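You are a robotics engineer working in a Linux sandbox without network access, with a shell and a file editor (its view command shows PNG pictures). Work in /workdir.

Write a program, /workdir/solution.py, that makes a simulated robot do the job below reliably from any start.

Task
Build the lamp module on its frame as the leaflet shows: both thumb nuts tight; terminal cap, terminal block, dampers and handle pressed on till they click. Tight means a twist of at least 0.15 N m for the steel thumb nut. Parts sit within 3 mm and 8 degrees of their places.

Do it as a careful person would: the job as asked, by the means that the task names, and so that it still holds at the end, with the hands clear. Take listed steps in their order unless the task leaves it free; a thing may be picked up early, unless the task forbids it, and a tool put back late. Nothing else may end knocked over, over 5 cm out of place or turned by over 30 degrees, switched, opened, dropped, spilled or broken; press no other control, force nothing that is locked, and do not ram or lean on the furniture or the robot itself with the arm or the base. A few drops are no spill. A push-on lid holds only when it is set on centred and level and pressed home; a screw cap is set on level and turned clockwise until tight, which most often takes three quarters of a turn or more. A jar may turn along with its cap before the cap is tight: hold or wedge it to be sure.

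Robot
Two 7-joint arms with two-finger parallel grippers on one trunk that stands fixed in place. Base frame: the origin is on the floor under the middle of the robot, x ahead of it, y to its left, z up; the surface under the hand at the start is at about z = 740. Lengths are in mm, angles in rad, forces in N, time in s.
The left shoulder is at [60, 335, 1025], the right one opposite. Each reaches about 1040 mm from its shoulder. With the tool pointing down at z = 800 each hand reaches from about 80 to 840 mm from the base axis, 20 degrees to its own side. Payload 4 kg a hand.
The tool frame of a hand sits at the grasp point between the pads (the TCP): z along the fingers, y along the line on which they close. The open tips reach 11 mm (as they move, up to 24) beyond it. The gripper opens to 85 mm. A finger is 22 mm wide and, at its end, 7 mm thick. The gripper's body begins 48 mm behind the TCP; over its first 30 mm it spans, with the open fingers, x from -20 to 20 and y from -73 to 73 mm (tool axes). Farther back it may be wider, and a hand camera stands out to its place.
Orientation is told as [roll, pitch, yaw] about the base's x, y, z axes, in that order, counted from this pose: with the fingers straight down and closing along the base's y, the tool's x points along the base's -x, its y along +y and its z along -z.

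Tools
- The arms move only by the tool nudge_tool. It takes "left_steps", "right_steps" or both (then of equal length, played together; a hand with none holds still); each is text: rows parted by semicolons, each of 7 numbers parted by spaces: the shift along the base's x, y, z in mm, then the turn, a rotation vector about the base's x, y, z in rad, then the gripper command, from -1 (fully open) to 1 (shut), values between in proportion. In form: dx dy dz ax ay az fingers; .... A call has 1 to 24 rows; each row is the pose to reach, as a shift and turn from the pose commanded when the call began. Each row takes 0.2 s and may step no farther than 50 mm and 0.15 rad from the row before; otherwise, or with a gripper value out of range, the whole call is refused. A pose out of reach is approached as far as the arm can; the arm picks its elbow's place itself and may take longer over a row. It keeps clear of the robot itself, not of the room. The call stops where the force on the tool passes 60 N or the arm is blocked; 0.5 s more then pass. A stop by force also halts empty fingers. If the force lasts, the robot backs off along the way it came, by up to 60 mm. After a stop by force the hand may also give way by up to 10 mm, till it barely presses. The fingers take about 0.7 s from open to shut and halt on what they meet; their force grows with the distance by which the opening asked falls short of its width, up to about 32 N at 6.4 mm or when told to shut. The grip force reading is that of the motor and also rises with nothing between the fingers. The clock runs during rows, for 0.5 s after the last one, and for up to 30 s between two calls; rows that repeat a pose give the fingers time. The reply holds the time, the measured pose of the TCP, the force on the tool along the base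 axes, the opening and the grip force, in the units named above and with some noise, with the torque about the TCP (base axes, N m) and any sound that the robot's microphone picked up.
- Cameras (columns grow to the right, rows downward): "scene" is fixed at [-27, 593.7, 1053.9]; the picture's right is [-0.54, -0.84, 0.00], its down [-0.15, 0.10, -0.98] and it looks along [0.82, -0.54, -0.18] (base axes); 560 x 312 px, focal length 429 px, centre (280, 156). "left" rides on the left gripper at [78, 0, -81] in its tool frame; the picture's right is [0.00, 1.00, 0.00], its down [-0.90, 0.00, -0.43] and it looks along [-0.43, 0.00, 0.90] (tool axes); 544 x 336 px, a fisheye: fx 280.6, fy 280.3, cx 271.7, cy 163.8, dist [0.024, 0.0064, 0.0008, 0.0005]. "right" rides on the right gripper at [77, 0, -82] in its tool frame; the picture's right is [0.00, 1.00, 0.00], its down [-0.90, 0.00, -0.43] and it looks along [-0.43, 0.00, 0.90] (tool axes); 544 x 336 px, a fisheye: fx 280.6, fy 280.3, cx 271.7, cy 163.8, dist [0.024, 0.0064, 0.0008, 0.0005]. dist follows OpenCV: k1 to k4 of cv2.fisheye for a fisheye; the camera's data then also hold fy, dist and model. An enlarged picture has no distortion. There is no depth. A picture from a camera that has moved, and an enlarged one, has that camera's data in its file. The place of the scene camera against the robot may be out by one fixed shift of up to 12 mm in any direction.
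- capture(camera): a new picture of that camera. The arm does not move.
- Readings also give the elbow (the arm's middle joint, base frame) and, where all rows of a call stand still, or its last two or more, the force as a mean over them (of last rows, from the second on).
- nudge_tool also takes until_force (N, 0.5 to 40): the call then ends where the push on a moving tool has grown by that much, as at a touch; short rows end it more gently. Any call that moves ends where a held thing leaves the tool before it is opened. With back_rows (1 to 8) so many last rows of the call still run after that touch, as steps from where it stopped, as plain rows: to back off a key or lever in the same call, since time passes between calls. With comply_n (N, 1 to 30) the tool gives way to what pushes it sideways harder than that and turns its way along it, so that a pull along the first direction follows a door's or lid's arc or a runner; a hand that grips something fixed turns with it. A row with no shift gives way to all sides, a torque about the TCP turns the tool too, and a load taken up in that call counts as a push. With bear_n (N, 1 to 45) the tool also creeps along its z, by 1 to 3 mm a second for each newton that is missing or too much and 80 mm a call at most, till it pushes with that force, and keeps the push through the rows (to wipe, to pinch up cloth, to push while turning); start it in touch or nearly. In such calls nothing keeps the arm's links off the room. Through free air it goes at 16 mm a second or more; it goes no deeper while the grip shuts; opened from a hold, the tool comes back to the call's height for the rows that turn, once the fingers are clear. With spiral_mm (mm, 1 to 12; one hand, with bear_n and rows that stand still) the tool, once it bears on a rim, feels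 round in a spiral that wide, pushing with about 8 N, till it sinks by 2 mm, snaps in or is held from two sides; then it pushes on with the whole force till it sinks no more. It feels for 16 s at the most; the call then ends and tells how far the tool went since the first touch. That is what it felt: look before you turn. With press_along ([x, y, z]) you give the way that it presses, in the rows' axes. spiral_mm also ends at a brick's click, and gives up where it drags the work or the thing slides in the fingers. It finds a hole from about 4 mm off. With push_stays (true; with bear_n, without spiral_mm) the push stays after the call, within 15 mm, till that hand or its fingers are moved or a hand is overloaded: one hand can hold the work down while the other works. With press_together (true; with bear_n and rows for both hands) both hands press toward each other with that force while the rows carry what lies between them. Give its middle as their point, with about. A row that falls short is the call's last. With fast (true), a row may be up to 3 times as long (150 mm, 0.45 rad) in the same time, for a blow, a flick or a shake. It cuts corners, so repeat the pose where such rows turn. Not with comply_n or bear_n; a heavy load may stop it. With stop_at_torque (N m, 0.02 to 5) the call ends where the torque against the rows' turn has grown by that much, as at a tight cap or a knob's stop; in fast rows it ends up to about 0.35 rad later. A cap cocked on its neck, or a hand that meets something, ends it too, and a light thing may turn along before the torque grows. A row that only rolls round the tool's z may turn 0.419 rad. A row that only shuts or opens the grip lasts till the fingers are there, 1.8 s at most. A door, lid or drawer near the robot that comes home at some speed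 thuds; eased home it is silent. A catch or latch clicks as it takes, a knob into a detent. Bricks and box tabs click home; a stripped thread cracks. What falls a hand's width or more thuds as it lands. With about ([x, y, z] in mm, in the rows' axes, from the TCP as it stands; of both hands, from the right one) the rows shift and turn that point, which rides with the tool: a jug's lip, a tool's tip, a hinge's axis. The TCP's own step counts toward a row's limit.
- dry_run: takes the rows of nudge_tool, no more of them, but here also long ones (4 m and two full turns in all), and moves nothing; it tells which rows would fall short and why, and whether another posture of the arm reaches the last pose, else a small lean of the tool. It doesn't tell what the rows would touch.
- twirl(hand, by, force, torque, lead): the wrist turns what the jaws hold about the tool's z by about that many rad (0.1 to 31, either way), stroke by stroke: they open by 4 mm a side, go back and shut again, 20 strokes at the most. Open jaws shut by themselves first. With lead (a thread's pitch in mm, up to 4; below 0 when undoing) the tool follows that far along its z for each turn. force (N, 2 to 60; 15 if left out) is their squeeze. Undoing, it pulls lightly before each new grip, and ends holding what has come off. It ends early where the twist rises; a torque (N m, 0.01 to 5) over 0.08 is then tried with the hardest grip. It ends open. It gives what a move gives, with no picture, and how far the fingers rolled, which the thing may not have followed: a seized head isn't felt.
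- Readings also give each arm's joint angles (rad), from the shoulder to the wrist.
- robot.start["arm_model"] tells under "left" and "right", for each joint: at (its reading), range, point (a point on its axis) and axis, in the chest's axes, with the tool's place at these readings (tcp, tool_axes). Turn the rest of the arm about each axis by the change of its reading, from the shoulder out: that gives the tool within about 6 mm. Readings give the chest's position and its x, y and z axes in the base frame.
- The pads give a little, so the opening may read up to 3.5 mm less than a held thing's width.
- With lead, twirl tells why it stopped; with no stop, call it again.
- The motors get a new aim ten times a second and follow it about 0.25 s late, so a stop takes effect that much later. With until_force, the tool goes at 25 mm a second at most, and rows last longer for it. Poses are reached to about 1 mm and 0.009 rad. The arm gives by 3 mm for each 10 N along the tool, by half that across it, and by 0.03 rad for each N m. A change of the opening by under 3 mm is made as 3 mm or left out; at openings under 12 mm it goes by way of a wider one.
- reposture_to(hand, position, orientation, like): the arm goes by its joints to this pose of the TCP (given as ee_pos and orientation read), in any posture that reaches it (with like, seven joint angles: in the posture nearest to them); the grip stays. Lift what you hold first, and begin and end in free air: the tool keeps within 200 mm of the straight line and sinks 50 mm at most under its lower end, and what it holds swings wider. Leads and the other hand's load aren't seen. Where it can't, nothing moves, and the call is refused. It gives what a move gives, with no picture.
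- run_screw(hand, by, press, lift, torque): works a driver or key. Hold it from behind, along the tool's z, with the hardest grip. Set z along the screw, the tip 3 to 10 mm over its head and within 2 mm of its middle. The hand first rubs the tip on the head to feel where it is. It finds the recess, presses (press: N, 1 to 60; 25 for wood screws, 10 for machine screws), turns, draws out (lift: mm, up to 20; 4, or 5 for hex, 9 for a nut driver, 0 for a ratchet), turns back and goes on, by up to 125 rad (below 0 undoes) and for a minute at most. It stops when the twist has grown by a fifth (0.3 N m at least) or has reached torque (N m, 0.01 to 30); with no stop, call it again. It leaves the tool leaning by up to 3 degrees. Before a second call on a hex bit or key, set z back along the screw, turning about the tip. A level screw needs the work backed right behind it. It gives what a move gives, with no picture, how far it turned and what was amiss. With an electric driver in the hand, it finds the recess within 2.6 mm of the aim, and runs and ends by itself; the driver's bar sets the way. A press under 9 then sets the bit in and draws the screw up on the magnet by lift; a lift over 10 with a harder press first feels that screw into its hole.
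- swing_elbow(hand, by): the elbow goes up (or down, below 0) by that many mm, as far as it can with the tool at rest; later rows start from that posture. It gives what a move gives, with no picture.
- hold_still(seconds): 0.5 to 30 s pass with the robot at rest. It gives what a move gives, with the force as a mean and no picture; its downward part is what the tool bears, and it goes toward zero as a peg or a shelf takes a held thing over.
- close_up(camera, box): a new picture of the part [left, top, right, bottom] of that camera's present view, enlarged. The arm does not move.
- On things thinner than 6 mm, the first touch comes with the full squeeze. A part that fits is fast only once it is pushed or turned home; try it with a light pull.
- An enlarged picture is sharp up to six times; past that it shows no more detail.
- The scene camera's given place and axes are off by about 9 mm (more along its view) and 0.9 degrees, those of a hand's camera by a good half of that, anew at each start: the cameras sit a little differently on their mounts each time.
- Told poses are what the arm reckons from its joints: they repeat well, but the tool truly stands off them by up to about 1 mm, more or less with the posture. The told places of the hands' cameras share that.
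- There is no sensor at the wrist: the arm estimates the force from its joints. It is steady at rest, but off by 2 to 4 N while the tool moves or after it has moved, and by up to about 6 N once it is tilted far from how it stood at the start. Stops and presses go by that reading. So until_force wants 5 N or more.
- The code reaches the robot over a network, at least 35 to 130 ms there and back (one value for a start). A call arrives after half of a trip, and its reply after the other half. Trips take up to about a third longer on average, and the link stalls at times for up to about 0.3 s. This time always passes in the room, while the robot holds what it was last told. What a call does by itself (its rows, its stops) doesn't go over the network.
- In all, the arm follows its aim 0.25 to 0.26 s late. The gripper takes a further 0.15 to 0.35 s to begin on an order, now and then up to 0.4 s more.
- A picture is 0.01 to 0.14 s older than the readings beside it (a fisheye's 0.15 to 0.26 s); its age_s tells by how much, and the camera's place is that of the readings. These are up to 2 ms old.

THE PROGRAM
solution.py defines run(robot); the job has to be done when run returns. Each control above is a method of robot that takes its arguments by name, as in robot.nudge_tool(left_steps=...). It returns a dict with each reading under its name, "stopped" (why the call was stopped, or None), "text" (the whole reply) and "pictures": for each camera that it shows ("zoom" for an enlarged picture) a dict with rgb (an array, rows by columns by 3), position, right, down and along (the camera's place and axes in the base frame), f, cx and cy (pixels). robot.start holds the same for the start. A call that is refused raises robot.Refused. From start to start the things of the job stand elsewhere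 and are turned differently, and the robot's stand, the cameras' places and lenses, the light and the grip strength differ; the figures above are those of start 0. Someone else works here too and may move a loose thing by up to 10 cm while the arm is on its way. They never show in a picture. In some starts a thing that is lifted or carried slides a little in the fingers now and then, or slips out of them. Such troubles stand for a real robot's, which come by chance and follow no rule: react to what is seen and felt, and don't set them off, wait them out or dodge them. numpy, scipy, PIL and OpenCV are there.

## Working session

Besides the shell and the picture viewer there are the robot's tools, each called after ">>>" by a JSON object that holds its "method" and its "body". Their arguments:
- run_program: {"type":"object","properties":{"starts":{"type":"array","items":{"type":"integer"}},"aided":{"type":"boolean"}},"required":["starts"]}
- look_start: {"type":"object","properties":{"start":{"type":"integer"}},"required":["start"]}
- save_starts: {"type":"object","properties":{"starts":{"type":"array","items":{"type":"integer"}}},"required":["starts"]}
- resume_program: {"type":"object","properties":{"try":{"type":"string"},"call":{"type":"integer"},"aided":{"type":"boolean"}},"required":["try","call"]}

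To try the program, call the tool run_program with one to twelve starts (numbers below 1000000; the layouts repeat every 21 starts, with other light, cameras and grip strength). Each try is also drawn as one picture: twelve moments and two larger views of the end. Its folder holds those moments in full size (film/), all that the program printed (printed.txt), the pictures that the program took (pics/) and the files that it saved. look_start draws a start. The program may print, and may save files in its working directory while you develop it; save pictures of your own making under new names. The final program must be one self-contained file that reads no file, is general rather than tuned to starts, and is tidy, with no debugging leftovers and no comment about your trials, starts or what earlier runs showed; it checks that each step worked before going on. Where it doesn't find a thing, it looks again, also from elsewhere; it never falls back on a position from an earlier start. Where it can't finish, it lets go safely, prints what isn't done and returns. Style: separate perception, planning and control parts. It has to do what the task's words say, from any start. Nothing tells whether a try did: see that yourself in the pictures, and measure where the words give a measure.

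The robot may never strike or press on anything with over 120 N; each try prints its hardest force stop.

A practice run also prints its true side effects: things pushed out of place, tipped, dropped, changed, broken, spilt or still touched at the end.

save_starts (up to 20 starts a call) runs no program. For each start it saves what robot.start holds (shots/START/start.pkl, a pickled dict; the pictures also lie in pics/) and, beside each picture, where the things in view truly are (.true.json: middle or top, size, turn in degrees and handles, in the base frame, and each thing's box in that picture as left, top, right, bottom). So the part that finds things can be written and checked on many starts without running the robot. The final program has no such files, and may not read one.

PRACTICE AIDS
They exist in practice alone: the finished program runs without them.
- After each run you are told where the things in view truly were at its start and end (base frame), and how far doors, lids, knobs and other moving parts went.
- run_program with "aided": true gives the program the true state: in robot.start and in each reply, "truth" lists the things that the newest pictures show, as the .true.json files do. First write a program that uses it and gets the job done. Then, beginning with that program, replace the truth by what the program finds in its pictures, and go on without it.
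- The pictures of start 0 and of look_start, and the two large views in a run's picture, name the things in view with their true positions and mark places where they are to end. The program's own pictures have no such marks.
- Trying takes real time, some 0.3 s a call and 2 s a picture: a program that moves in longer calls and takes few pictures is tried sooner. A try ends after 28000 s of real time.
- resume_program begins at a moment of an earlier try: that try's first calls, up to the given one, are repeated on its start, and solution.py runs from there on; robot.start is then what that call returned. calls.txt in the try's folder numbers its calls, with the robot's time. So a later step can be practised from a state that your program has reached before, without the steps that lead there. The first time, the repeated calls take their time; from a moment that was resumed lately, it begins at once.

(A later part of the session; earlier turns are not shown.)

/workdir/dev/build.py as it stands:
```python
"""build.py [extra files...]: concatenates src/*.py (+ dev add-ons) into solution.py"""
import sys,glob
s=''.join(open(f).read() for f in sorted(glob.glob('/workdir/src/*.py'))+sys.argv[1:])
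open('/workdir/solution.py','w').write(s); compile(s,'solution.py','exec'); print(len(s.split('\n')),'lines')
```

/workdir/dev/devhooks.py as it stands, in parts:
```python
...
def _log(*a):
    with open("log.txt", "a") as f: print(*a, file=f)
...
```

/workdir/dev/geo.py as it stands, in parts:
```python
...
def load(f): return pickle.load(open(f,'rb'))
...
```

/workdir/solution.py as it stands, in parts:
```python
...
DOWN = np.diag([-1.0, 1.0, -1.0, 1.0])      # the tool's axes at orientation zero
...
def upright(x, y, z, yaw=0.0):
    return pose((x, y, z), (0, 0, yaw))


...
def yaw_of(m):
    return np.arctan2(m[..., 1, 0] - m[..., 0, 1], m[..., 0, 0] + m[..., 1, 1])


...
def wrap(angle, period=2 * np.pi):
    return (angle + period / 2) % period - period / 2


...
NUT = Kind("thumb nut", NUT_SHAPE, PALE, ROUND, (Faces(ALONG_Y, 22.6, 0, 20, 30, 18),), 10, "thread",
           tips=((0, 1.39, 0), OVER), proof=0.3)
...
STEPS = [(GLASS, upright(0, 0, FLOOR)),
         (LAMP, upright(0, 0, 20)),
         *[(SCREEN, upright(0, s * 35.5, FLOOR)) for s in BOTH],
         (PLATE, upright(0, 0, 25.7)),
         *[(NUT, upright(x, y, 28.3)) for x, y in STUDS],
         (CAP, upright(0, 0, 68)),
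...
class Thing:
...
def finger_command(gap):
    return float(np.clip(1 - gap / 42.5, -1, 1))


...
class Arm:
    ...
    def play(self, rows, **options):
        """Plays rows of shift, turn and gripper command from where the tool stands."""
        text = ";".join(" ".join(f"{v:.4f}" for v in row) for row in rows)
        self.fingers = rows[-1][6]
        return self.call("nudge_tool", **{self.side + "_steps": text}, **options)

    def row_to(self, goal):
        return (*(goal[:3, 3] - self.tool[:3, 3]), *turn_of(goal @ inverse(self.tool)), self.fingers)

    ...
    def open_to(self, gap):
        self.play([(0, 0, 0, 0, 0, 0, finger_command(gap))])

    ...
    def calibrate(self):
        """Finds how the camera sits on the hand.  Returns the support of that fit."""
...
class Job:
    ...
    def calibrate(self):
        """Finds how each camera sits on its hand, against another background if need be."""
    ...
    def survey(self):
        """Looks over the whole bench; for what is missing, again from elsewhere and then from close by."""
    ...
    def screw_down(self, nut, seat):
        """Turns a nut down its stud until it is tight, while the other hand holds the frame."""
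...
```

```bash
cd /workdir && awk '/^MOUNT.*damper/{n++} n==2' runs/028_start96/log.txt | grep -v "fit@.*frame" | cut -c1-220 | head -40; awk '/^MOUNT.*damper/{n++} n==3' runs/028_start96/log.txt | grep -v "fit@.*frame" | cut -c1-220 | head -16
```

```text
MOUNT #608 t=1161 damper (-54.00 31.00 6.00 | 0.000 0.000 0.000)
  BRING #608 t=1161 damper (-54.00 31.00 6.00 | 0.000 0.000 0.000)
  GRIP #608 t=1161 damper(664.39 -168.77 740.14 | 0.000 -0.000 0.000) plan[right w15 tip[-6.   0.   7.5] lean0.18 c4.6]
      fit@613 damper (664.37 -168.14 740.13 | 0.001 0.000 3.142) d=[-0.02  0.62 -0.01] turn=[-0.     0.001 -0.   ] s=0.88
      fit@618 damper (664.73 -167.80 740.05 | 0.009 0.002 -3.136) d=[ 0.36 -0.29 -0.08] turn=[-0.002  0.008 -0.   ] s=0.76
    load #618 (-6.77 0.29 30.63 | 0.188 -0.002 -0.022)
  INSERT #618 t=1177 right (-54.00 31.00 6.00 | 0.000 0.000 0.000) (-54.00 31.00 6.00 | 0.000 -0.000 -0.785)
      fit@622 damper (704.70 109.27 839.94 | -0.034 -0.022 -2.507) d=[-0.17  0.26 -0.07] turn=[-0.     0.002 -0.001] s=0.80
      fit@622 damper (704.61 109.22 839.73 | -0.034 -0.023 -2.507) d=[-0.25  0.21 -0.28] turn=[ 0.001  0.002 -0.001] s=0.82
    load #622 (-6.76 -0.02 30.70 | 0.189 -0.001 -0.012)
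      fit@627 damper (704.45 105.26 759.73 | -0.007 -0.002 -2.489) d=[ 0.04 -0.01 -0.01] turn=[ 0.003 -0.003  0.   ] s=0.78
      fit@627 damper (704.46 105.27 759.76 | -0.007 -0.002 -2.489) d=[0.06 0.   0.02] turn=[ 0.003 -0.003  0.   ] s=0.78
    load #627 (-6.74 0.02 30.72 | 0.185 -0.000 -0.005)
    line_up [ 0.17 -0.42  0.63] -> [ 0.07  0.18 -0.07] [-0.005 -0.     0.   ] in 3
      #632 t=1203.0 r nudge {'until_force': 8} pos=[704.5, 106.6, 778.8] yaw=-2.498 F=[-2.4, 0.4, 0.3] T=[0.06, -0.42, -0.01] gap=14.9 ["stopped in row 22 (right hand): the force on the tool changed by as much as was ask
      fit@637 damper (703.78 105.89 747.71 | 0.001 0.003 -1.707) d=[-0.45  0.05  0.55] turn=[-0.004  0.001 -0.   ] s=0.85
  IN_SEAT #637 damper (0.01 -0.45 1.58 | -0.004 0.001 -0.000)
    entered? True [0.45 1.58 0.  ]
  PRESS_HOME #637 t=1207 right damper(703.78 105.89 747.71 | 0.001 0.003 -1.707) (-54.00 31.00 6.00 | 0.000 0.000 0.000)
    line_up [ 0.63  0.23 -0.26] -> [-0.27  0.23  0.34] [-0.003  0.003 -0.   ] in 3
      #645 t=1223.1 r nudge {'until_force': 6} pos=[707.1, 109.4, 789.1] yaw=-2.356 F=[-0.5, 1.6, -0.1] T=[-0.14, -0.16, -0.03] gap=0.0 ["stopped in row 12 (right hand): the force on the tool changed by as much as was as
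      #653 t=1234.3 r nudge {} pos=[706.5, 110.0, 789.2] yaw=-2.354 F=[-0.9, 1.4, 1.8] T=[-0.05, -0.38, -0.06] gap=0.0 ['stops so far: 1', 'stopped in row 4 (right hand): the arm was blocked; the commanded pose is now th
    press -1,0,4 -1,0,7 0,1,10 0,2,14 -1,1,19 -1,0,23 -2,-1,28 -0,-0,2
      #654 t=1236.7 r nudge {} pos=[707.4, 110.0, 873.8] yaw=-2.354 F=[0.0, 3.1, -0.3] T=[-0.37, -0.04, -0.25] gap=0.0 ['stops so far: 1']
      #655 t=1238.2 r nudge {} pos=[707.5, 110.0, 873.6] yaw=-2.354 F=[0.0, 3.1, -0.3] T=[-0.39, -0.04, -0.26] gap=63.4 ['stops so far: 1']
      fit@658 damper (703.45 105.68 748.09 | 0.004 0.003 -1.719) d=[-0.23 -0.15  0.52] turn=[-0.003  0.003 -0.   ] s=0.79
  IN_SEAT #658 damper (0.18 -0.20 2.10 | -0.004 0.003 -0.000)
!! TROUBLE #658 in mount: the damper has not clicked
  CLEAR_HANDS #658 t=1239
SURVEY #658 t=1239
      #659 t=1243.1 r nudge {} pos=[504.2, -209.2, 987.4] yaw=3.136 F=[0.0, 1.3, -0.8] T=[0.13, -0.28, 0.0] gap=63.4 ['stops so far: 1']
      #662 t=1245.5 r nudge {} pos=[624.8, -208.8, 987.1] yaw=-3.14 F=[-2.5, 1.4, -2.2] T=[0.06, -0.66, -0.16] gap=63.4 ['stops so far: 1']
      #665 t=1248.0 r nudge {} pos=[744.8, -208.1, 987.9] yaw=3.138 F=[0.1, 0.4, -1.1] T=[-0.11, -0.23, -0.06] gap=63.4 ['stops so far: 1']
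      #668 t=1251.6 r nudge {} pos=[470.1, -430.0, 930.1] yaw=-2.747 F=[-1.7, 2.0, 0.3] T=[-0.2, -0.4, -0.02] gap=63.4 ['stops so far: 1']
      #669 t=1254.3 l nudge {} pos=[509.8, 46.0, 974.3] yaw=3.136 F=[-1.2, -2.0, 1.2] T=[0.16, 0.1, -0.15] gap=63.7 ['stops so far: 1']
      #672 t=1257.5 l nudge {} pos=[628.8, 46.5, 976.1] yaw=-3.14 F=[-2.8, -2.4, 0.7] T=[0.25, -0.27, -0.23] gap=63.7 ['stops so far: 1']
      #675 t=1260.0 l nudge {} pos=[726.3, 46.3, 966.5] yaw=-3.14 F=[-1.1, -3.4, 1.5] T=[0.43, 0.16, -0.06] gap=63.7 ['stops so far: 1']
      #678 t=1263.2 l nudge {} pos=[750.0, 296.5, 975.0] yaw=3.142 F=[0.8, -1.4, -0.7] T=[0.05, 0.29, -0.08] gap=63.7 ['stops so far: 1']
      #681 t=1265.9 l nudge {} pos=[629.2, 296.5, 974.4] yaw=3.141 F=[0.1, -1.7, 1.7] T=[0.15, 0.25, 0.02] gap=63.7 ['stops so far: 1']
      #684 t=1268.3 l nudge {} pos=[509.2, 296.0, 974.7] yaw=3.14 F=[-1.3, -0.7, -0.3] T=[0.01, 0.02, -0.24] gap=63.7 ['stops so far: 1']
MOUNT #689 t=1275 damper (-54.00 31.00 6.00 | 0.000 0.000 0.000)
    entered? True [0.27 2.1  0.  ]
      #690 t=1277.1 l nudge {} pos=[605.7, 50.7, 874.4] yaw=-3.135 F=[-1.3, -1.4, 0.5] T=[0.18, -0.05, -0.28] gap=63.7 ['stops so far: 1']
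      fit@693 damper (703.16 105.42 746.73 | 0.001 0.001 -1.720) d=[-0.08 -0.18 -1.14] turn=[-0.001  0.001 -0.   ] s=0.82
  IN_SEAT #693 damper (0.19 -0.05 0.95 | -0.001 0.001 0.000)
    entered? True [0.2  0.95 0.  ]
  PRESS_HOME #693 t=1278 left damper(703.16 105.42 746.73 | 0.001 0.001 -1.720) (-54.00 31.00 6.00 | 0.000 0.000 0.000)
      #694 t=1279.8 l nudge {} pos=[605.9, 50.9, 875.9] yaw=-3.135 F=[-1.5, 0.0, 1.4] T=[-0.16, 0.07, -0.14] gap=63.7 ['stops so far: 1']
      #695 t=1281.2 l nudge {} pos=[605.9, 50.9, 875.9] yaw=-3.135 F=[-1.3, -0.1, 1.3] T=[-0.16, 0.08, -0.14] gap=0.0 ['stops so far: 1']
      #696 t=1286.5 l nudge {} pos=[706.5, 112.7, 802.7] yaw=1.046 F=[0.5, -2.2, -0.2] T=[0.33, 0.35, -0.06] gap=0.0 ['stops so far: 1']
      #697 t=1287.3 l nudge {} pos=[708.3, 112.3, 803.6] yaw=1.046 F=[-0.4, -2.7, 1.2] T=[0.34, 0.16, -0.18] gap=0.0 ['stops so far: 1']
      #698 t=1288.9 l nudge {'until_force': 10} pos=[706.8, 113.5, 791.3] yaw=1.046 F=[-0.7, -1.2, 0.9] T=[0.06, 0.06, -0.29] gap=0.0 ['stops so far: 1']
      #699 t=1290.8 l nudge {} pos=[707.6, 112.7, 792.3] yaw=1.045 F=[0.2, 0.1, 0.8] T=[0.01, 0.38, -0.12] gap=0.0 ['stops so far: 1']
    line_up [-0.63  0.69 -0.07] -> [ 0.17 -0.11  0.93] [ 0.001 -0.003  0.002] in 1
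      #700 t=1293.2 l nudge {'until_force': 6} pos=[708.3, 112.4, 787.9] yaw=1.045 F=[-1.5, -0.6, 1.2] T=[0.04, 0.1, -0.12] gap=0.0 ['stops so far: 1', "stopped in row 9 (left hand): the force on the tool changed by as m
      #701 t=1294.5 l nudge {} pos=[708.3, 112.5, 787.7] yaw=1.046 F=[-1.8, -1.3, 7.6] T=[0.04, 0.26, -0.12] gap=0.0 ['stops so far: 1']
```

```bash
cd /workdir && awk '/^MOUNT.*screen/{n++} n==1' runs/028_start94/log.txt | cut -c1-150 | grep -v "fit@.*frame" | head -60
```

```text
MOUNT #133 t=186 vent screen (0.00 -35.50 6.00 | 0.000 0.000 0.000)
  BRING #133 t=186 vent screen (0.00 -35.50 6.00 | 0.000 0.000 0.000)
  GRIP #133 t=186 vent screen(751.69 -123.42 747.62 | 0.000 0.000 0.431) plan[left w40 tip[ 0.   0.  19.5] lean0.54 c3.0]
      fit@138 screen (750.08 -124.72 747.51 | -0.000 0.001 -2.719) d=[-1.61 -1.3  -0.11] turn=[-0.001 -0.    -0.008] s=0.82
      fit@143 screen (750.03 -124.62 747.48 | -0.001 0.002 -2.719) d=[-0.23  0.02 -0.03] turn=[-0.001 -0.001 -0.001] s=0.82
    load #143 (-10.28 0.20 39.34 | 0.513 0.000 1.570)
  INSERT #143 t=202 left (0.00 -35.50 6.00 | 0.000 0.000 0.000) (-0.00 -35.50 6.00 | -0.000 0.000 0.000)
      fit@147 screen (626.18 27.02 840.58 | 0.001 -0.007 -1.703) d=[ 0.26  0.21 -0.07] turn=[-0.    -0.001  0.   ] s=0.81
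      fit@147 screen (624.95 27.10 841.77 | 0.052 -0.011 -1.703) d=[-0.96  0.3   1.12] turn=[0.003 0.051 0.001] s=0.71
    load #147 (-10.11 -0.05 39.51 | 0.513 -0.000 1.569)
      fit@152 screen (625.49 27.48 760.29 | -0.003 -0.005 -1.698) d=[-0.05  0.02 -0.03] turn=[0.    0.001 0.001] s=0.77
      fit@152 screen (624.27 27.69 761.91 | 0.050 -0.014 -1.698) d=[-1.27  0.23  1.58] turn=[0.009 0.054 0.001] s=0.66
    load #152 (-10.17 -0.06 39.52 | 0.513 0.000 1.571)
    line_up [-0.02  0.11  0.08] -> [-0.02  0.11  0.08] [-0.001  0.     0.001] in 0
      #154 t=220.6 l nudge {'until_force': 8} pos=[613.6, 28.7, 787.5] yaw=3.012 F=[0.8, 1.2, 1.0] T=[-0.21, 0.17, -0.11] gap=40.1 ["stopped in row 18
      fit@157 screen (624.88 27.63 760.11 | 0.043 -0.014 -1.700) d=[-0.97  0.17 -0.22] turn=[ 0.009  0.047 -0.001] s=0.69
      fit@157 screen (624.63 27.57 757.99 | 0.046 -0.009 -1.699) d=[-1.21  0.1  -2.34] turn=[0.003 0.05  0.   ] s=0.71
    load #157 (-11.06 -0.09 39.19 | 0.553 0.003 1.579)
    line_up [0.94 0.08 0.42] -> [-0.36  0.18 -0.08] [-0.001  0.007 -0.006] in 3
      #162 t=234.7 l nudge {'until_force': 8} pos=[612.5, 28.7, 786.9] yaw=3.021 F=[-0.3, 1.6, 0.4] T=[-0.27, -0.09, -0.15] gap=40.1 ["stopped in row 
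      fit@165 screen (627.04 27.55 760.47 | -0.055 0.007 -1.702) d=[-0.07 -0.04  0.03] turn=[-0.004 -0.01  -0.002] s=0.57
      fit@165 screen (625.97 27.77 757.68 | 0.005 -0.005 -1.699) d=[-1.14  0.19 -2.76] turn=[0.008 0.05  0.001] s=0.71
    load #165 (-12.60 -0.08 41.18 | 0.556 0.002 1.576)
    line_up [ 0.74  0.43 -2.06] -> [-0.16 -0.47 -0.56] [-0.002  0.001 -0.004] in 3
      #170 t=247.4 l nudge {'until_force': 8} pos=[612.7, 28.1, 795.2] yaw=3.023 F=[-0.2, 0.3, 0.6] T=[0.02, 0.01, -0.05] gap=40.1 ["stopped in row 11
      fit@173 screen (626.94 27.15 763.08 | -0.022 0.001 -1.698) d=[-0.43  0.11 -0.33] turn=[0.006 0.027 0.   ] s=0.69
      fit@173 screen (626.26 27.16 760.57 | -0.000 0.001 -1.697) d=[-1.11  0.13 -2.84] turn=[0.006 0.049 0.001] s=0.69
    load #173 (-10.67 -0.10 39.54 | 0.536 0.002 1.577)
    line_up [-0.91  1.    2.93] -> [-0.11  0.9   1.03] [ 0.005 -0.006  0.002] in 3
      #178 t=261.3 l nudge {'until_force': 8} pos=[614.1, 28.5, 787.4] yaw=3.021 F=[0.7, 1.2, -0.3] T=[0.11, -0.03, -0.2] gap=40.1 ["stopped in row 18
      fit@181 screen (626.42 26.58 759.52 | 0.002 -0.010 -1.696) d=[-0.57  0.17 -0.34] turn=[ 0.009  0.031 -0.001] s=0.67
      fit@181 screen (625.78 26.48 757.25 | 0.022 -0.003 -1.695) d=[-1.21  0.07 -2.6 ] turn=[0.002 0.051 0.   ] s=0.70
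    load #181 (-10.79 -0.14 39.49 | 0.540 0.005 1.586)
    line_up [0.19 0.47 0.22] -> [ 0.29  0.17 -0.28] [ 0.002 -0.003 -0.004] in 3
      #186 t=273.6 l nudge {'until_force': 8} pos=[613.9, 28.0, 795.8] yaw=3.028 F=[0.3, 0.8, 1.6] T=[0.24, 0.18, -0.04] gap=40.1 ["stopped in row 8 (
      fit@189 screen (626.97 25.92 759.80 | 0.006 -0.003 -1.698) d=[-0.88  0.15 -0.29] turn=[ 0.008  0.044 -0.   ] s=0.66
      fit@189 screen (626.66 25.90 757.59 | 0.013 -0.001 -1.697) d=[-1.18  0.14 -2.5 ] turn=[0.006 0.051 0.001] s=0.70
    load #189 (-11.01 -0.09 39.27 | 0.550 0.002 1.578)
    line_up [ 0.6  -1.36  0.14] -> [0.1  0.04 0.74] [ 0.005 -0.004  0.001] in 3
      #194 t=287.3 l nudge {'until_force': 8} pos=[613.4, 28.7, 786.9] yaw=3.018 F=[-0.4, 2.3, 1.6] T=[-0.14, 0.26, -0.14] gap=40.1 ["stopped in row 1
      fit@197 screen (628.06 26.88 760.25 | -0.055 0.005 -1.694) d=[-0.17  0.01  0.03] turn=[-0.001 -0.008  0.   ] s=0.55
      fit@197 screen (627.03 27.07 757.39 | 0.004 -0.005 -1.693) d=[-1.19  0.2  -2.83] turn=[0.008 0.052 0.001] s=0.70
    load #197 (-12.68 -0.09 41.20 | 0.557 0.001 1.575)
    line_up [ 0.68 -1.15 -2.27] -> [ 0.38  0.25 -0.27] [ 0.001 -0.003 -0.001] in 3
      #202 t=301.9 l nudge {'until_force': 8} pos=[614.3, 29.7, 786.8] yaw=3.018 F=[-1.0, 0.8, 2.1] T=[0.05, -0.13, -0.03] gap=40.1 ["stopped in row 2
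      fit@207 screen (627.70 27.81 746.16 | -0.009 0.000 -1.694) d=[ 0.1   0.28 -0.06] turn=[-0.004 -0.009  0.001] s=0.84
  IN_SEAT #207 vent screen (-0.30 0.06 0.51 | -0.003 -0.009 0.001)
    entered? True [0.3  0.51 0.01]
```

```bash
cd /workdir && grep -E "^#(64[5-9]|65[0-4]|70[0-9]) " runs/028_start96/all.txt | cut -c1-250; grep -h "blocked" runs/02[3-8]_*/all.txt runs/01[89]_*/all.txt runs/02[01]_*/all.txt 2>/dev/null| cut -c1-170; python3 - <<'E'
import glob,re,collections
D=collections.defaultdict(list)
for f in sorted(glob.glob('/workdir/runs/0[12]*/log.txt')):
    name=None
    for l in open(f):
        if l.startswith('MOUNT'): name=l.split(' (')[0].split()[-1]
        if l.startswith('    press') and '*' in l:
            v=l.split()[1:]; k=[i for i,x in enumerate(v) if '*' in x][0]
            D[name].append(max(int(x.strip('*').split(',')[2]) for x in v[:k+1]))
for k,v in D.items(): print(k,len(v),sorted(v)[:3],sorted(v)[-8:])
E
```

```text
#645 t=1223.1 r nudge {'until_force': 6} pos=[707.1, 109.4, 789.1] yaw=-2.356 F=[-0.5, 1.6, -0.1] T=[-0.14, -0.16, -0.03] gap=0.0 ["stopped in row 12 (right hand): the force on the tool changed by as much as was asked; the commanded pose now lies on 
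#646 t=1224.4 r nudge {} pos=[707.0, 109.2, 788.9] yaw=-2.356 F=[-1.1, 1.9, 4.0] T=[-0.15, -0.19, -0.08] gap=0.0 []
#647 t=1225.8 r nudge {} pos=[707.0, 109.2, 788.9] yaw=-2.356 F=[-1.4, 1.6, 7.1] T=[-0.16, -0.23, -0.1] gap=0.0 []
#648 t=1227.1 r nudge {} pos=[706.4, 109.2, 788.8] yaw=-2.356 F=[-0.2, 2.5, 10.0] T=[-0.21, -0.24, -0.15] gap=0.0 []
#649 t=1228.5 r nudge {} pos=[707.0, 109.8, 788.3] yaw=-2.354 F=[-0.2, 3.2, 14.3] T=[-0.26, -0.23, -0.17] gap=0.0 []
#650 t=1229.8 r nudge {} pos=[707.0, 109.7, 788.3] yaw=-2.354 F=[-1.6, 2.5, 18.7] T=[-0.29, -0.19, -0.17] gap=0.0 []
#651 t=1231.2 r nudge {} pos=[706.9, 109.7, 788.2] yaw=-2.354 F=[-1.8, 1.7, 22.5] T=[-0.32, -0.19, -0.17] gap=0.0 []
#652 t=1232.5 r nudge {} pos=[706.7, 109.8, 788.2] yaw=-2.354 F=[-2.1, 0.9, 27.6] T=[-0.35, -0.15, -0.17] gap=0.0 []
#653 t=1234.3 r nudge {} pos=[706.5, 110.0, 789.2] yaw=-2.354 F=[-0.9, 1.4, 1.8] T=[-0.05, -0.38, -0.06] gap=0.0 ['stops so far: 1', 'stopped in row 4 (right hand): the arm was blocked; the commanded pose is now the measured one']
#654 t=1236.7 r nudge {} pos=[707.4, 110.0, 873.8] yaw=-2.354 F=[0.0, 3.1, -0.3] T=[-0.37, -0.04, -0.25] gap=0.0 ['stops so far: 1']
#700 t=1293.2 l nudge {'until_force': 6} pos=[708.3, 112.4, 787.9] yaw=1.045 F=[-1.5, -0.6, 1.2] T=[0.04, 0.1, -0.12] gap=0.0 ['stops so far: 1', "stopped in row 9 (left hand): the force on the tool changed by as much as was asked; the commanded pose
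#701 t=1294.5 l nudge {} pos=[708.3, 112.5, 787.7] yaw=1.046 F=[-1.8, -1.3, 7.6] T=[0.04, 0.26, -0.12] gap=0.0 ['stops so far: 1']
#702 t=1295.9 l nudge {} pos=[708.2, 112.5, 787.6] yaw=1.047 F=[-1.2, 0.7, 10.8] T=[-0.14, 0.41, -0.05] gap=0.0 ['stops so far: 1']
#703 t=1297.2 l nudge {} pos=[708.0, 112.8, 787.5] yaw=1.049 F=[1.3, 0.0, 14.7] T=[-0.19, 0.62, -0.16] gap=0.0 ['stops so far: 1']
#704 t=1298.6 l nudge {} pos=[708.1, 112.9, 787.6] yaw=1.049 F=[-2.2, -0.4, 22.1] T=[-0.03, 0.59, -0.16] gap=0.0 ['stops so far: 1']
#705 t=1299.9 l nudge {} pos=[707.9, 113.0, 786.5] yaw=1.049 F=[-3.3, 0.5, 26.3] T=[-0.24, 0.35, -0.24] gap=0.0 ['heard: snap', 'stops so far: 1']
#706 t=1302.1 l nudge {} pos=[707.9, 112.8, 787.2] yaw=1.047 F=[-1.3, -2.2, 0.1] T=[0.42, 0.0, -0.32] gap=0.0 ['stops so far: 1']
#707 t=1305.2 l nudge {} pos=[707.9, 112.7, 875.4] yaw=1.047 F=[-0.4, -1.9, 1.3] T=[0.12, 0.33, 0.01] gap=0.0 ['stops so far: 1']
#708 t=1306.7 l nudge {} pos=[708.1, 113.1, 875.3] yaw=1.047 F=[-0.3, -2.1, 1.6] T=[0.25, 0.11, -0.09] gap=63.7 ['stops so far: 1']
#709 t=1307.8 l hold_ {'seconds': 0.5} pos=[708.1, 113.1, 875.3] yaw=1.047 F=[-0.2, -1.9, 1.5] T=[0.24, 0.12, -0.08] gap=63.7 ['stops so far: 1']
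#653 t=1234.3 r nudge {} pos=[706.5, 110.0, 789.2] yaw=-2.354 F=[-0.9, 1.4, 1.8] T=[-0.05, -0.38, -0.06] gap=0.0 ['stops so far: 1', 'stopped in row 4 (right hand): the a
#665 t=1256.8 l nudge {} pos=[733.2, 107.5, 788.1] yaw=0.791 F=[-2.0, 1.7, 4.3] T=[0.22, -0.01, -0.01] gap=0.0 ['heard: snap', 'stops so far: 1', 'stopped in row 4 (left 
#1616 t=2383.7 r nudge {} pos=[706.3, 113.0, 788.4] yaw=-2.613 F=[-2.8, -1.8, 3.3] T=[-0.13, -0.14, -0.22] gap=0.0 ['heard: snap', 'stops so far: 1', 'stopped in row 4 (r
#1674 t=2460.6 l nudge {} pos=[707.2, 118.6, 786.8] yaw=1.056 F=[-0.9, 0.7, 3.7] T=[0.0, 0.28, 0.08] gap=0.0 ['stops so far: 2', 'stopped in row 4 (left hand): the arm wa
block 40 [12, 12, 13] [25, 26, 26, 27, 28, 28, 29, 30]
damper 80 [11, 12, 12] [28, 29, 30, 30, 31, 31, 34, 38]
cap 43 [13, 13, 13] [24, 24, 25, 25, 27, 27, 27, 28]
handle 39 [11, 12, 12] [24, 25, 25, 26, 26, 27, 29, 32]
```

```bash
cd /workdir && grep -l "blocked" runs/0[12]*/all.txt; for f in $(grep -l "blocked" runs/02*/all.txt runs/018*/all.txt); do echo $f; grep -B1 -A3 "blocked" $(dirname $f)/log.txt | grep -v "stops so far: .'\]" | cut -c1-330 | grep "blocked\|press "; done; grep -h "^    press" runs/02*/log.txt | awk 'NF>=10' 
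```

```text
runs/018_start25/all.txt
runs/021_start54/all.txt
runs/028_start96/all.txt
runs/021_start54/all.txt
      #1616 t=2383.7 r nudge {} pos=[706.3, 113.0, 788.4] yaw=-2.613 F=[-2.8, -1.8, 3.3] T=[-0.13, -0.14, -0.22] gap=0.0 ['heard: snap', 'stops so far: 1', 'stopped in row 4 (right hand): the arm was blocked; the commanded pose is now the measured one']
    press -0,-0,4 -1,-0,8 1,0,12 -1,0,17 1,1,20 1,0,24 -0,-1,30 -1,-1,34 -2,-0,3*
      #1674 t=2460.6 l nudge {} pos=[707.2, 118.6, 786.8] yaw=1.056 F=[-0.9, 0.7, 3.7] T=[0.0, 0.28, 0.08] gap=0.0 ['stops so far: 2', 'stopped in row 4 (left hand): the arm was blocked; the commanded pose is now the measured one']
    press 0,-0,6 0,-0,10 -1,-1,15 -0,-0,21 1,-0,26 -2,1,32 -1,0,36 -1,1,43 -2,0,2
runs/028_start96/all.txt
      #653 t=1234.3 r nudge {} pos=[706.5, 110.0, 789.2] yaw=-2.354 F=[-0.9, 1.4, 1.8] T=[-0.05, -0.38, -0.06] gap=0.0 ['stops so far: 1', 'stopped in row 4 (right hand): the arm was blocked; the commanded pose is now the measured one']
    press -1,0,4 -1,0,7 0,1,10 0,2,14 -1,1,19 -1,0,23 -2,-1,28 -0,-0,2
runs/018_start25/all.txt
      #665 t=1256.8 l nudge {} pos=[733.2, 107.5, 788.1] yaw=0.791 F=[-2.0, 1.7, 4.3] T=[0.22, -0.01, -0.01] gap=0.0 ['heard: snap', 'stops so far: 1', 'stopped in row 4 (left hand): the arm was blocked; the commanded pose is now the measured one']
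    press 1,-0,5 0,1,9 0,-0,13 0,1,18 -1,1,24 0,1,28 -1,1,32 -2,1,38 -2,1,3*
    press -0,-0,4 -1,-0,8 1,0,12 -1,0,17 1,1,20 1,0,24 -0,-1,30 -1,-1,34 -2,-0,3*
    press 0,-0,6 0,-0,10 -1,-1,15 -0,-0,21 1,-0,26 -2,1,32 -1,0,36 -1,1,43 -2,0,2
```

```bash
cd /workdir && awk '/^MOUNT.*damper/{p=1} p' runs/021_start54/log.txt | grep -E "^MOUNT|PRESS_HOME|^    press|IN_SEAT|TROUBLE|heard" | cut -c1-170 | tail -32; python3 - <<'E'
import glob,re,collections
for f in sorted(glob.glob('/workdir/runs/0[12]*/log.txt')):
    name=None;o=[]
    for l in open(f):
        if l.startswith('MOUNT'): name=l.split(' (')[0].split()[-1]
        if l.startswith('    press') and name=='damper':
            v=l.split()[1:]; k=([i for i,x in enumerate(v) if '*' in x]+[len(v)-1])[0]
            o.append(int(v[k-1].split(',')[2]) if k else 0)
    if o and max(o)>=25: print(f.split('/')[-2],o,end='; ')
E
```

```text
MOUNT #1303 t=1952 damper (-54.00 -31.00 6.00 | 0.000 0.000 0.000)
  IN_SEAT #1332 damper (0.14 0.59 1.90 | 0.005 0.004 0.000)
  PRESS_HOME #1332 t=2004 left damper(642.29 119.02 747.67 | 0.003 -0.003 -1.723) (-54.00 -31.00 6.00 | 0.000 0.000 0.000)
      #1345 t=2025.3 l nudge {} pos=[639.6, 126.2, 786.2] yaw=1.832 F=[0.0, 1.1, 29.4] T=[-0.23, 0.02, 0.19] gap=0.0 ['heard: snap']
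    press -1,-0,6 0,-1,12 -1,-0,17 -1,0,21 -0,1,28* 0,0,-1
  IN_SEAT #1350 damper (0.15 0.26 0.84 | 0.003 0.002 0.000)
MOUNT #1350 t=2031 damper (-54.00 31.00 6.00 | 0.000 0.000 0.000)
!! TROUBLE #1355 in grip: the damper is not where it was
MOUNT #1457 t=2167 damper (-54.00 31.00 6.00 | 0.000 0.000 0.000)
!! TROUBLE #1471 in insert: dropped on purpose
MOUNT #1573 t=2315 damper (-54.00 31.00 6.00 | 0.000 0.000 0.000)
  IN_SEAT #1599 damper (-0.12 0.02 1.92 | 0.000 0.001 0.000)
  PRESS_HOME #1599 t=2356 right damper(703.57 109.98 747.90 | 0.000 0.000 -1.720) (-54.00 31.00 6.00 | 0.000 0.000 0.000)
      #1616 t=2383.7 r nudge {} pos=[706.3, 113.0, 788.4] yaw=-2.613 F=[-2.8, -1.8, 3.3] T=[-0.13, -0.14, -0.22] gap=0.0 ['heard: snap', 'stops so far: 1', 'stopped in ro
    press -0,-0,4 -1,-0,8 1,0,12 -1,0,17 1,1,20 1,0,24 -0,-1,30 -1,-1,34 -2,-0,3*
  IN_SEAT #1620 damper (-0.15 -0.26 3.62 | 0.004 -0.002 -0.000)
!! TROUBLE #1620 in mount: the damper is not down in its seat
MOUNT #1653 t=2426 damper (-54.00 31.00 6.00 | 0.000 0.000 0.000)
  IN_SEAT #1657 damper (0.21 -0.10 1.08 | 0.002 -0.004 -0.000)
  PRESS_HOME #1657 t=2430 left damper(703.39 110.12 747.06 | -0.004 -0.001 -1.724) (-54.00 31.00 6.00 | 0.000 0.000 0.000)
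    press 0,-0,6 0,-0,10 -1,-1,15 -0,-0,21 1,-0,26 -2,1,32 -1,0,36 -1,1,43 -2,0,2
  IN_SEAT #1678 damper (0.24 -0.14 0.79 | 0.003 -0.001 0.000)
MOUNT #1678 t=2464 handle (-70.00 0.00 6.00 | 0.000 0.000 0.000)
!! TROUBLE #1694 in insert: dropped on purpose
MOUNT #1830 t=2703 handle (-70.00 0.00 6.00 | 0.000 0.000 0.000)
  IN_SEAT #1903 handle (-0.00 0.18 1.47 | -0.002 0.001 -0.008)
  PRESS_HOME #1903 t=2859 left handle(675.78 130.05 747.30 | 0.001 0.004 -1.734) (-70.00 0.00 6.00 | 0.000 0.000 0.000)
      #1914 t=2877.8 l nudge {} pos=[675.6, 130.0, 808.6] yaw=1.838 F=[-0.9, 0.4, 21.4] T=[0.26, 0.25, 0.08] gap=0.0 ['heard: snap', 'stops so far: 2']
    press -0,0,6 0,1,10 0,0,15 -1,1,21* 1,0,-1
  IN_SEAT #1919 handle (0.29 -0.21 -0.04 | -0.003 -0.004 -0.006)
018_start25 [10, 38]; 021_start54 [21, 34, 43]; 024_start71 [15, 25]; 028_start92 [15, 27]; 028_start96 [18, 28, 21]; 
```

```bash
cd /workdir && cat dev/x5.py dev/mkx.sh; python3 - <<'E'
import glob,re
for f in sorted(glob.glob('/workdir/runs/028*/all.txt')):
    L=open(f).read().split('\n'); out=[]
    for i,l in enumerate(L):
        if 'stop_at_torque' in l:
            tz=lambda s: float(re.search(r'T=\[(.*?)\]',s).group(1).split(',')[2])
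            out.append(('%.2f'%(tz(L[i+1])-tz(L[i+2]))) if 'stopped' in l else '.')
    print(f.split('/')[-2],' '.join(out))
E
```

```text
# dev: lets parts fall on purpose to practise the recovery
DROP_STEPS = range(14); DROP_P = 0.5; SKIP_SCREW = True
_carry, _dropped, _rng = Job.carry, set(), []
def _c(self, arm, place):
    if not _rng: _rng.append(np.random.default_rng(int(abs(self.bench.frame.place[0, 3]) * 1000) % 100000))
    rng = _rng[0]; k = [i for i, s in enumerate(STEPS) if s is self.steps[0]][0]
    first = k not in _dropped; _dropped.add(k)
    if not (first and k in DROP_STEPS and rng.random() < DROP_P): return _carry(self, arm, place)
    share = rng.choice([-1, 0, rng.uniform(0.1, 0.9), rng.uniform(0.1, 0.9), 1])
    arm.lift(14)
    if share >= 0:
        goal = place @ inverse(arm.load.place); height = arm.tool[2, 3] + TABLE + 100 - arm.held.points[:, 2].min()
        arm.move(at_least(arm.tool, height if share else arm.tool[2, 3] + rng.uniform(10, 80)), step=25)
        path = straight_path(arm.side, arm.tool, at_least(goal, height), 25)
        if share: arm.move(path[int(share * (len(path) - 1))], step=25)
    _log(f"DROP #{_N[0]} {arm.load.kind.name} share {share:.2f} at", arm.held.middle.round())
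    side = rng.normal(size=2) * 3 * (share > 0)
    arm.play([(*side, 0, 0, 0, 0, finger_command(min(self.grasp.width + 6, 85)))] * 3); arm.call("hold_still", seconds=1.0); arm.shut()
    raise Trouble("dropped on purpose")
Job.carry = _c
_screw = Job.screw_down
def _sd(self, nut, seat):
    if not SKIP_SCREW: return _screw(self, nut, seat)
    nut.place = self.bench.frame.place @ seat
Job.screw_down = _sd
_persist = Job.persist
def _p(self, action):
    if _persist(self, action) or action.__name__ != "_st": return True
    _log("GIVEN UP", self.steps[0][0].name); print("GIVEN UP", self.steps[0][0].name)
    self.bench.loose = [t for t in self.bench.loose if t.kind is not self.steps[0][0]]; self.steps = self.steps[1:]
    return True
Job.persist = _p
ATTEMPTS = 4
#!/bin/bash
cd /workdir; printf '%s\n' "$@" > /tmp/extra.py; python3 dev/build.py dev/devhooks.py dev/x5.py /tmp/extra.py && python3 -c "import solution"
028_start84 0.20 . 0.02 -0.06 -0.09 -0.07 -0.06 0.02
028_start85 . . . -0.06 -0.01 -0.03 -0.04 -0.03 -0.04
028_start86 . . . . -0.02 -0.03 0.00 0.02 0.05 0.00
028_start87 . . . . 0.02 -0.04 -0.02 -0.06 -0.03 -0.03
028_start88 . . . 0.02 0.00 -0.03 -0.06 0.03 0.12
028_start89 . . . . . 0.08 -0.05 -0.02 -0.06 0.01 0.08
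028_start90 . . . . . 0.04 -0.06 -0.11 -0.01 0.02 0.00
028_start91 . . . . -0.02 -0.02 -0.02 -0.01 -0.13 0.23
028_start92 . . . . 0.00 -0.04 -0.01 -0.02 -0.03 0.11
028_start93 . . . . -0.03 -0.02 -0.01 . 0.12 -0.05 0.02
028_start94 . 0.01 -0.02 0.03 0.04 . 0.05 -0.08 -0.01
028_start96 -0.02 . . . -0.06 -0.14 -0.15 0.08 -0.03 -0.05
```

```bash
cd /workdir && grep -A2 "stop_at_torque" runs/028_start90/all.txt | tail -22 | sed 's/pos=\[[^]]*\]//; s/F=\[[^]]*\]//' | cut -c1-260
```

```text
#306 t=618.8 l hold_ {'seconds': 0.5}  yaw=1.808  T=[0.12, -0.09, 0.03] gap=21.9 []
#307 t=620.3 l nudge {}  yaw=1.808  T=[0.17, 0.0, -0.01] gap=28.1 []
--
#310 t=631.7 l nudge {'stop_at_torque': 0.25}  yaw=2.033  T=[-0.07, -0.19, -0.26] gap=21.2 ['stopped in row 8 (left hand): the torque grew by the amount asked; the commanded pose is now the measured one']
#311 t=632.9 l hold_ {'seconds': 0.5}  yaw=2.033  T=[-0.09, -0.19, -0.15] gap=21.2 []
#312 t=634.1 l nudge {}  yaw=2.033  T=[-0.01, -0.1, -0.09] gap=28.4 []
--
#314 t=639.2 l nudge {'stop_at_torque': 0.25}  yaw=1.988  T=[0.04, -0.19, -0.12] gap=21.2 ['stopped in row 8 (left hand): the torque grew by the amount asked; the commanded pose is now the measured one']
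#315 t=640.3 l hold_ {'seconds': 0.5}  yaw=1.99  T=[0.02, -0.21, -0.1] gap=21.2 []
#316 t=641.5 l nudge {}  yaw=1.99  T=[0.03, -0.15, 0.01] gap=28.4 []
--
#406 t=915.9 r nudge {'stop_at_torque': 0.25}  yaw=-0.709  T=[0.03, 0.47, -0.03] gap=22.8 ['stopped in row 2 (right hand): the torque grew by the amount asked; the commanded pose is now the measured one']
#407 t=917.2 r hold_ {'seconds': 0.5}  yaw=-0.707  T=[0.04, 0.55, 0.02] gap=22.8 []
#408 t=918.5 r nudge {}  yaw=-0.708  T=[0.08, 0.3, 0.03] gap=27.5 []
--
#411 t=927.4 r nudge {'stop_at_torque': 0.25}  yaw=-0.733  T=[-0.13, 0.31, -0.15] gap=22.8 ['stopped in row 2 (right hand): the torque grew by the amount asked; the commanded pose is now the measured one']
#412 t=928.5 r hold_ {'seconds': 0.5}  yaw=-0.729  T=[-0.13, 0.24, -0.09] gap=22.8 []
#413 t=929.8 r nudge {}  yaw=-0.729  T=[0.06, 0.16, -0.11] gap=27.5 []
--
#415 t=932.8 r nudge {'stop_at_torque': 0.25}  yaw=-0.772  T=[-0.16, 0.36, -0.14] gap=22.8 ['stopped in row 3 (right hand): the torque grew by the amount asked; the commanded pose is now the measured one']
#416 t=933.9 r hold_ {'seconds': 0.5}  yaw=-0.768  T=[-0.13, 0.19, -0.04] gap=22.8 []
#417 t=935.6 r nudge {}  yaw=-0.768  T=[-0.13, 0.43, -0.04] gap=27.5 []
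```

```bash
cd /workdir && cat dev/tr.py; ls runs/*/truths.pkl | tr '\n' ' '; for s in 84 87 90 93; do echo $s; awk '/^MOUNT.*nut/{p=1} /^MOUNT.*cap/{p=0} p' runs/028_start$s/log.txt | grep "IN_SEAT\|^MOUNT" | awk '{printf "%s:%s ", $2, $7} END{print ""}'; done
```

```text
# tr.py run name from to : true track of a thing
import pickle,sys
run,name,a,b=sys.argv[1],sys.argv[2],int(sys.argv[3]),int(sys.argv[4])
h=open(f'/workdir/runs/{run}/truths.pkl','rb'); last=None
while True:
    try: n,things=pickle.load(h)
    except EOFError: break
    if a<=n<=b:
        s=' | '.join('%s t%s y%s'%(t['centre'],t['tilt'],t['yaw']) for t in things if name in t['name'])
        if s!=last: print(n,s)
        last=s
runs/015_start0/truths.pkl runs/015_start15/truths.pkl runs/015_start18/truths.pkl runs/015_start3/truths.pkl runs/016_start21/truths.pkl runs/016_start24/truths.pkl runs/016_start36/truths.pkl runs/016_start8/truths.pkl runs/017_start8/truths.pkl runs/018_start22/truths.pkl runs/018_start23/truths.pkl runs/018_start25/truths.pkl runs/018_start26/truths.pkl runs/018_start27/truths.pkl runs/018_start28/truths.pkl runs/018_start30/truths.pkl runs/018_start31/truths.pkl runs/018_start32/truths.pkl runs/018_start33/truths.pkl runs/018_start34/truths.pkl runs/018_start35/truths.pkl runs/019_start42/truths.pkl runs/019_start44/truths.pkl runs/019_start47/truths.pkl runs/019_start50/truths.pkl runs/019_start53/truths.pkl runs/019_start56/truths.pkl runs/020_start43/truths.pkl runs/020_start45/truths.pkl runs/020_start46/truths.pkl runs/021_start48/truths.pkl runs/021_start49/truths.pkl runs/021_start51/truths.pkl runs/021_start52/truths.pkl runs/021_start54/truths.pkl runs/021_start55/truths.pkl 84
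#215:0.00 #244:5.30 #254:5.23 #269:3.74 #282:1.86 #289:1.40 #294:0.87 #319:0.19 #323:0.00 #353:4.84 #364:5.30 #379:3.56 #392:1.86 #399:1.52 #404:1.24 #420:0.71 
87
#219:0.00 #248:4.99 #258:4.99 #273:3.32 #286:1.92 #294:0.82 #326:0.22 #330:0.00 #360:5.03 #371:4.91 #386:3.58 #399:2.22 #408:1.08 #424:0.82 
90
#209:0.00 #238:4.79 #248:5.04 #263:3.32 #276:1.74 #283:0.93 #319:-0.16 #323:0.00 #351:4.60 #362:5.10 #377:3.86 #390:2.11 #399:1.36 #404:0.94 #420:0.65 
93
#215:0.00 #244:5.75 #254:5.48 #269:3.39 #282:1.79 #289:1.10 #321:0.05 #325:0.00 #355:4.60 #366:4.93 #381:3.65 #394:1.78 #401:1.14 #421:0.68 
```

```bash
cd /workdir && for s in 22 27; do echo == $s; r=$(awk '/^MOUNT.*nut/{n++} n==2' runs/018_start$s/log.txt | grep "^MOUNT" | head -2 | awk '{print substr($2,2)}' | tr '\n' ' '); set -- $r; python3 - $s $1 $2 <<'E'
import pickle,sys,re
s,a,b=sys.argv[1],int(sys.argv[2]),int(sys.argv[3])
A={int(l.split()[0][1:]):l for l in open(f'/workdir/runs/018_start{s}/all.txt')}
h=open(f'/workdir/runs/018_start{s}/truths.pkl','rb')
while True:
    try: n,things=pickle.load(h)
    except EOFError: break
    if (a-28<=n<=a-4 or b-34<=n<=b-4) and n in A and 'hold' not in A[n]:
        t=sorted([t for t in things if 'nut' in t['name'] and t['centre'][2]>770],key=lambda t:t['centre'][1])
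        if t: print(n,t[0]['centre'][2],t[0]['yaw'],'STOP' if 'torque grew' in A[n] else 'tq' if 'stop_at' in A[n] else '',end=' | ')
print()
E
done
```

```text
== 22
== 27
312 784.0 -160.0  | 313 784.0 126.0 tq | 315 783.0 125.0  | 319 783.0 125.0  | 320 783.0 106.0 STOP | 322 783.0 106.0  | 326 783.0 106.0  | 327 783.0 60.0 STOP | 329 783.0 60.0  | 333 783.0 60.0  | 334 783.0 59.0 STOP | 336 783.0 59.0  | 414 784.0 174.0  | 415 784.0 95.0  | 416 784.0 40.0  | 417 784.0 -4.0  | 421 784.0 -48.0  | 425 784.0 -48.0  | 426 784.0 -49.0 STOP | 428 784.0 -49.0  | 432 784.0 -49.0  | 433 784.0 -52.0 STOP | 435 784.0 -52.0  | 439 784.0 -52.0  | 440 784.0 -54.0 STOP | 442 784.0 -54.0  | Traceback (most recent call last):
  File "<stdin>", line 2, in <module>
IndexError: list index out of range
```

```bash
cd /workdir && cat > dev/nuts.py <<'E'
# nuts.py rundir... : true turn of the nut being screwed, per stroke (aided runs)
import pickle,sys,re,glob
for d in sorted(sum([glob.glob(f'/workdir/runs/{a}*/') for a in sys.argv[1:]],[])):
    A={int(l.split()[0][1:]):l for l in open(d+'all.txt')}
    T={}; h=open(d+'truths.pkl','rb')
    while True:
        try: n,things=pickle.load(h); T[n]=things
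        except EOFError: break
    L=open(d+'log.txt').read()
    marks=[(int(m.group(2)),m.group(1),m.group(3)) for m in re.finditer(r'(SCREW_DOWN|MOUNT|SURVEY) #(\d+)(.*)',L)]+[(10**6,'','')]
    for (a,w,rest),(b,_,_) in zip(marks,marks[1:]):
        if w!='SCREW_DOWN': continue
        y=float(re.search(r'nut\(\S+ (\S+)',rest).group(1)); out=[]; last=None; tot=0
        for n in range(a,min(b,max(A))):
            t=[t for t in T.get(n,[]) if 'nut' in t['name'] and abs(t['centre'][1]-y)<15 and t['centre'][2]>770]
            if not t or n not in A: continue
            yaw=t[0]['yaw']; dy=0 if last is None else (last-yaw+60)%360-60; last=yaw; tot+=dy
            tag='S' if 'torque grew' in A[n] else 't' if 'stop_at' in A[n] else ''
            if dy or tag: out.append('%d%s'%(dy,tag))
            z=t[0]['centre'][2]
        print(d.split('/')[-2],'total',tot,'z',z if last is not None else None,' '.join(out[-13:]))
E
python3 dev/nuts.py 016_ 017_ 018_
```

```text
016_start21 total 2341.0 z 783.0 81 80 75 81 80 80 76 81t 1 20S -1 9S 4S
016_start21 total 2160.0 z 784.0 76 81 80 80 74 80 79 64 77 46 0S 0S 0S
016_start24 total 2355.0 z 783.0 81 80 80 81 80 80 81 76 80 80 38S 1S 0S
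016_start24 total 2160.0 z 784.0 80 80 64 79 56 79 53 45 45 23 0S 0S 0S
016_start36 total 2350.0 z 783.0 75 80 80 81 74 81 80 80 74t 47S 52S 1 3S
016_start8 total 2349.0 z 783.0 87 81 80 81 74 81 80 81 73 81 60S 51S 3S
016_start8 total 2141.0 z 784.0 45 45 45 44 45 45 44 44 44 4S 41 4S 1S
018_start22 total 2343.0 z 783.0 80 79 78 80 81 80 80 79 81t 80t 12S 8S 6S
018_start22 total 2160.0 z 784.0 80 80 74 80 80 63 79 55 56 14 0S 0S 0S
018_start23 total 2352.0 z 783.0 80 76 81 80 81 73 81 80 81 72 44S 3S 4S
018_start23 total 2161.0 z 784.0 45 45 45 43 45 45 45 44 44 39 0S 0S 0S
018_start25 total 2329.0 z 783.0 81 80 80 74 81 80 81 75 81 80 63S 42S 6S
018_start25 total 2159.0 z 784.0 80 64 80 79 64 80 56 79 54 35 1S -3S 1S
018_start26 total 2348.0 z 783.0 81 80 75 81 80 81 75 81 80 76t 40S 11S 1S
018_start26 total 2161.0 z 784.0 19 3 1 2 2 2 2 1 2 1 1 1 1
018_start26 total 0.0 z 784.0 0S 0S 0S
018_start27 total 2357.0 z 783.0 81 81 80 73 81 79 81 -1 74t 1 19S 46S 1S
018_start27 total 2152.0 z 784.0 80 80 64 80 79 64 79 55 44 44 1S 3S 2S
018_start30 total 2343.0 z 783.0 81 80 79 75 81 81 80 75 87 81t 8S 5S 6S
018_start30 total 2162.0 z 784.0 80 65 80 79 64 79 56 44 45 33 0S 0S 1S
018_start31 total 2324.0 z 783.0 80 80 75 80 80 81 73 81t 80t 2S 10S -1 8S
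018_start31 total 2161.0 z 784.0 80 80 75 81 80 64 80 79 64 78 55 9 1
018_start31 total 0.0 z 784.0 0S
018_start31 total 0.0 z 784.0 0S 0S
018_start32 total 2352.0 z 783.0 73 82 80 81 80 81 79 81 77 57S 2S 4S -1
018_start32 total 2161.0 z 784.0 1 1 1 1 1 1 1 1 1 1 1 0S 0S
018_start32 total 0.0 z 784.0 0S 0S 0S
018_start33 total 2339.0 z 783.0 79 75 81 81 80 73 81 80t 79t 43S -1 10S 2S
018_start33 total 2160.0 z 784.0 65 80 79 64 80 54 44 44 4 5 0S 0S 0S
018_start34 total 2338.0 z 783.0 80 81 80 81 75 81 81 80 73 81 10S 9S 15S
018_start34 total 2161.0 z 784.0 45 44 44 45 45 44 44 46 22 -1S 1 0S 0S
018_start35 total 2328.0 z 783.0 81 80 79 75 80 81 80 74 82t 1 27S 5S 1S
018_start35 total 2160.0 z 784.0 80 65 80 79 66 79 54 79 55 24 0S 0S 0S
```

```bash
cd /workdir && cat > dev/x8.py <<'E'
# dev: measures the twist on nuts that are already down
def _tighten(self, axis, grasp, angles):
    def truth(r):
        t = [t for t in r.get("truth", []) if "nut" in t["name"] and abs(t["centre"][1] - axis[1, 3]) < 15]
        f = [t for t in r.get("truth", []) if "frame" in t["name"]]
        return (t[0]["yaw"] if t else None, f[0]["yaw"] if f else None)
    tool = lambda a: axis @ upright(0, 0, 0, a) @ grasp.part_tool
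    opened = finger_command(grasp.release_gap)
    for fingers in (opened, 1.0, 1.0, 1.0):
        now = wrap(yaw_of(self.tool @ DOWN) - yaw_of(tool(0) @ DOWN))
        self.play([(*self.row_to(tool(a))[:6], opened) for a in np.linspace(now, angles[0], 13)[1:]])
        r = self.play([(0, 0, 0, 0, 0, 0, fingers)]); out = [str(truth(r))]
        steps = np.arange(angles[0], max(angles[1], angles[0] - 0.8), -0.05)
        for a, b in zip(steps, steps[1:]):
            r = self.play([(*(tool(b) - tool(a))[:3, 3], 0, 0, b - a, fingers)])
            out.append("%.2f/%s" % (r[self.side + "_ft_torque"][2], truth(r)[0]))
        _log("TWIST", self.side, "shut" if fingers == 1 else "open", *out, truth(r), "gap", self.gap, "grip", r[self.side + "_grip_force"])
        self.open_to(grasp.release_gap)
    return True
Arm.tighten = _tighten
def _run(robot):
    job = Job(robot); job.calibrate(); job.bench.built, job.steps = STEPS[:5], []
    job.survey()
    nuts = [Thing(NUT, job.bench.frame.place @ seat) for _, seat in STEPS[5:7]]
    job.bench.loose = list(nuts)
    for nut, (_, seat) in zip(nuts, STEPS[5:7]): job.screw_down(nut, seat)
E
python3 dev/build.py dev/devhooks.py dev/x8.py && python3 -c "import solution"; grep "^MOUNT.*cap" runs/028_start90/log.txt
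```

```text
2344 lines
MOUNT #424 t=948 terminal cap (0.00 0.00 68.00 | 0.000 0.000 0.000)
```

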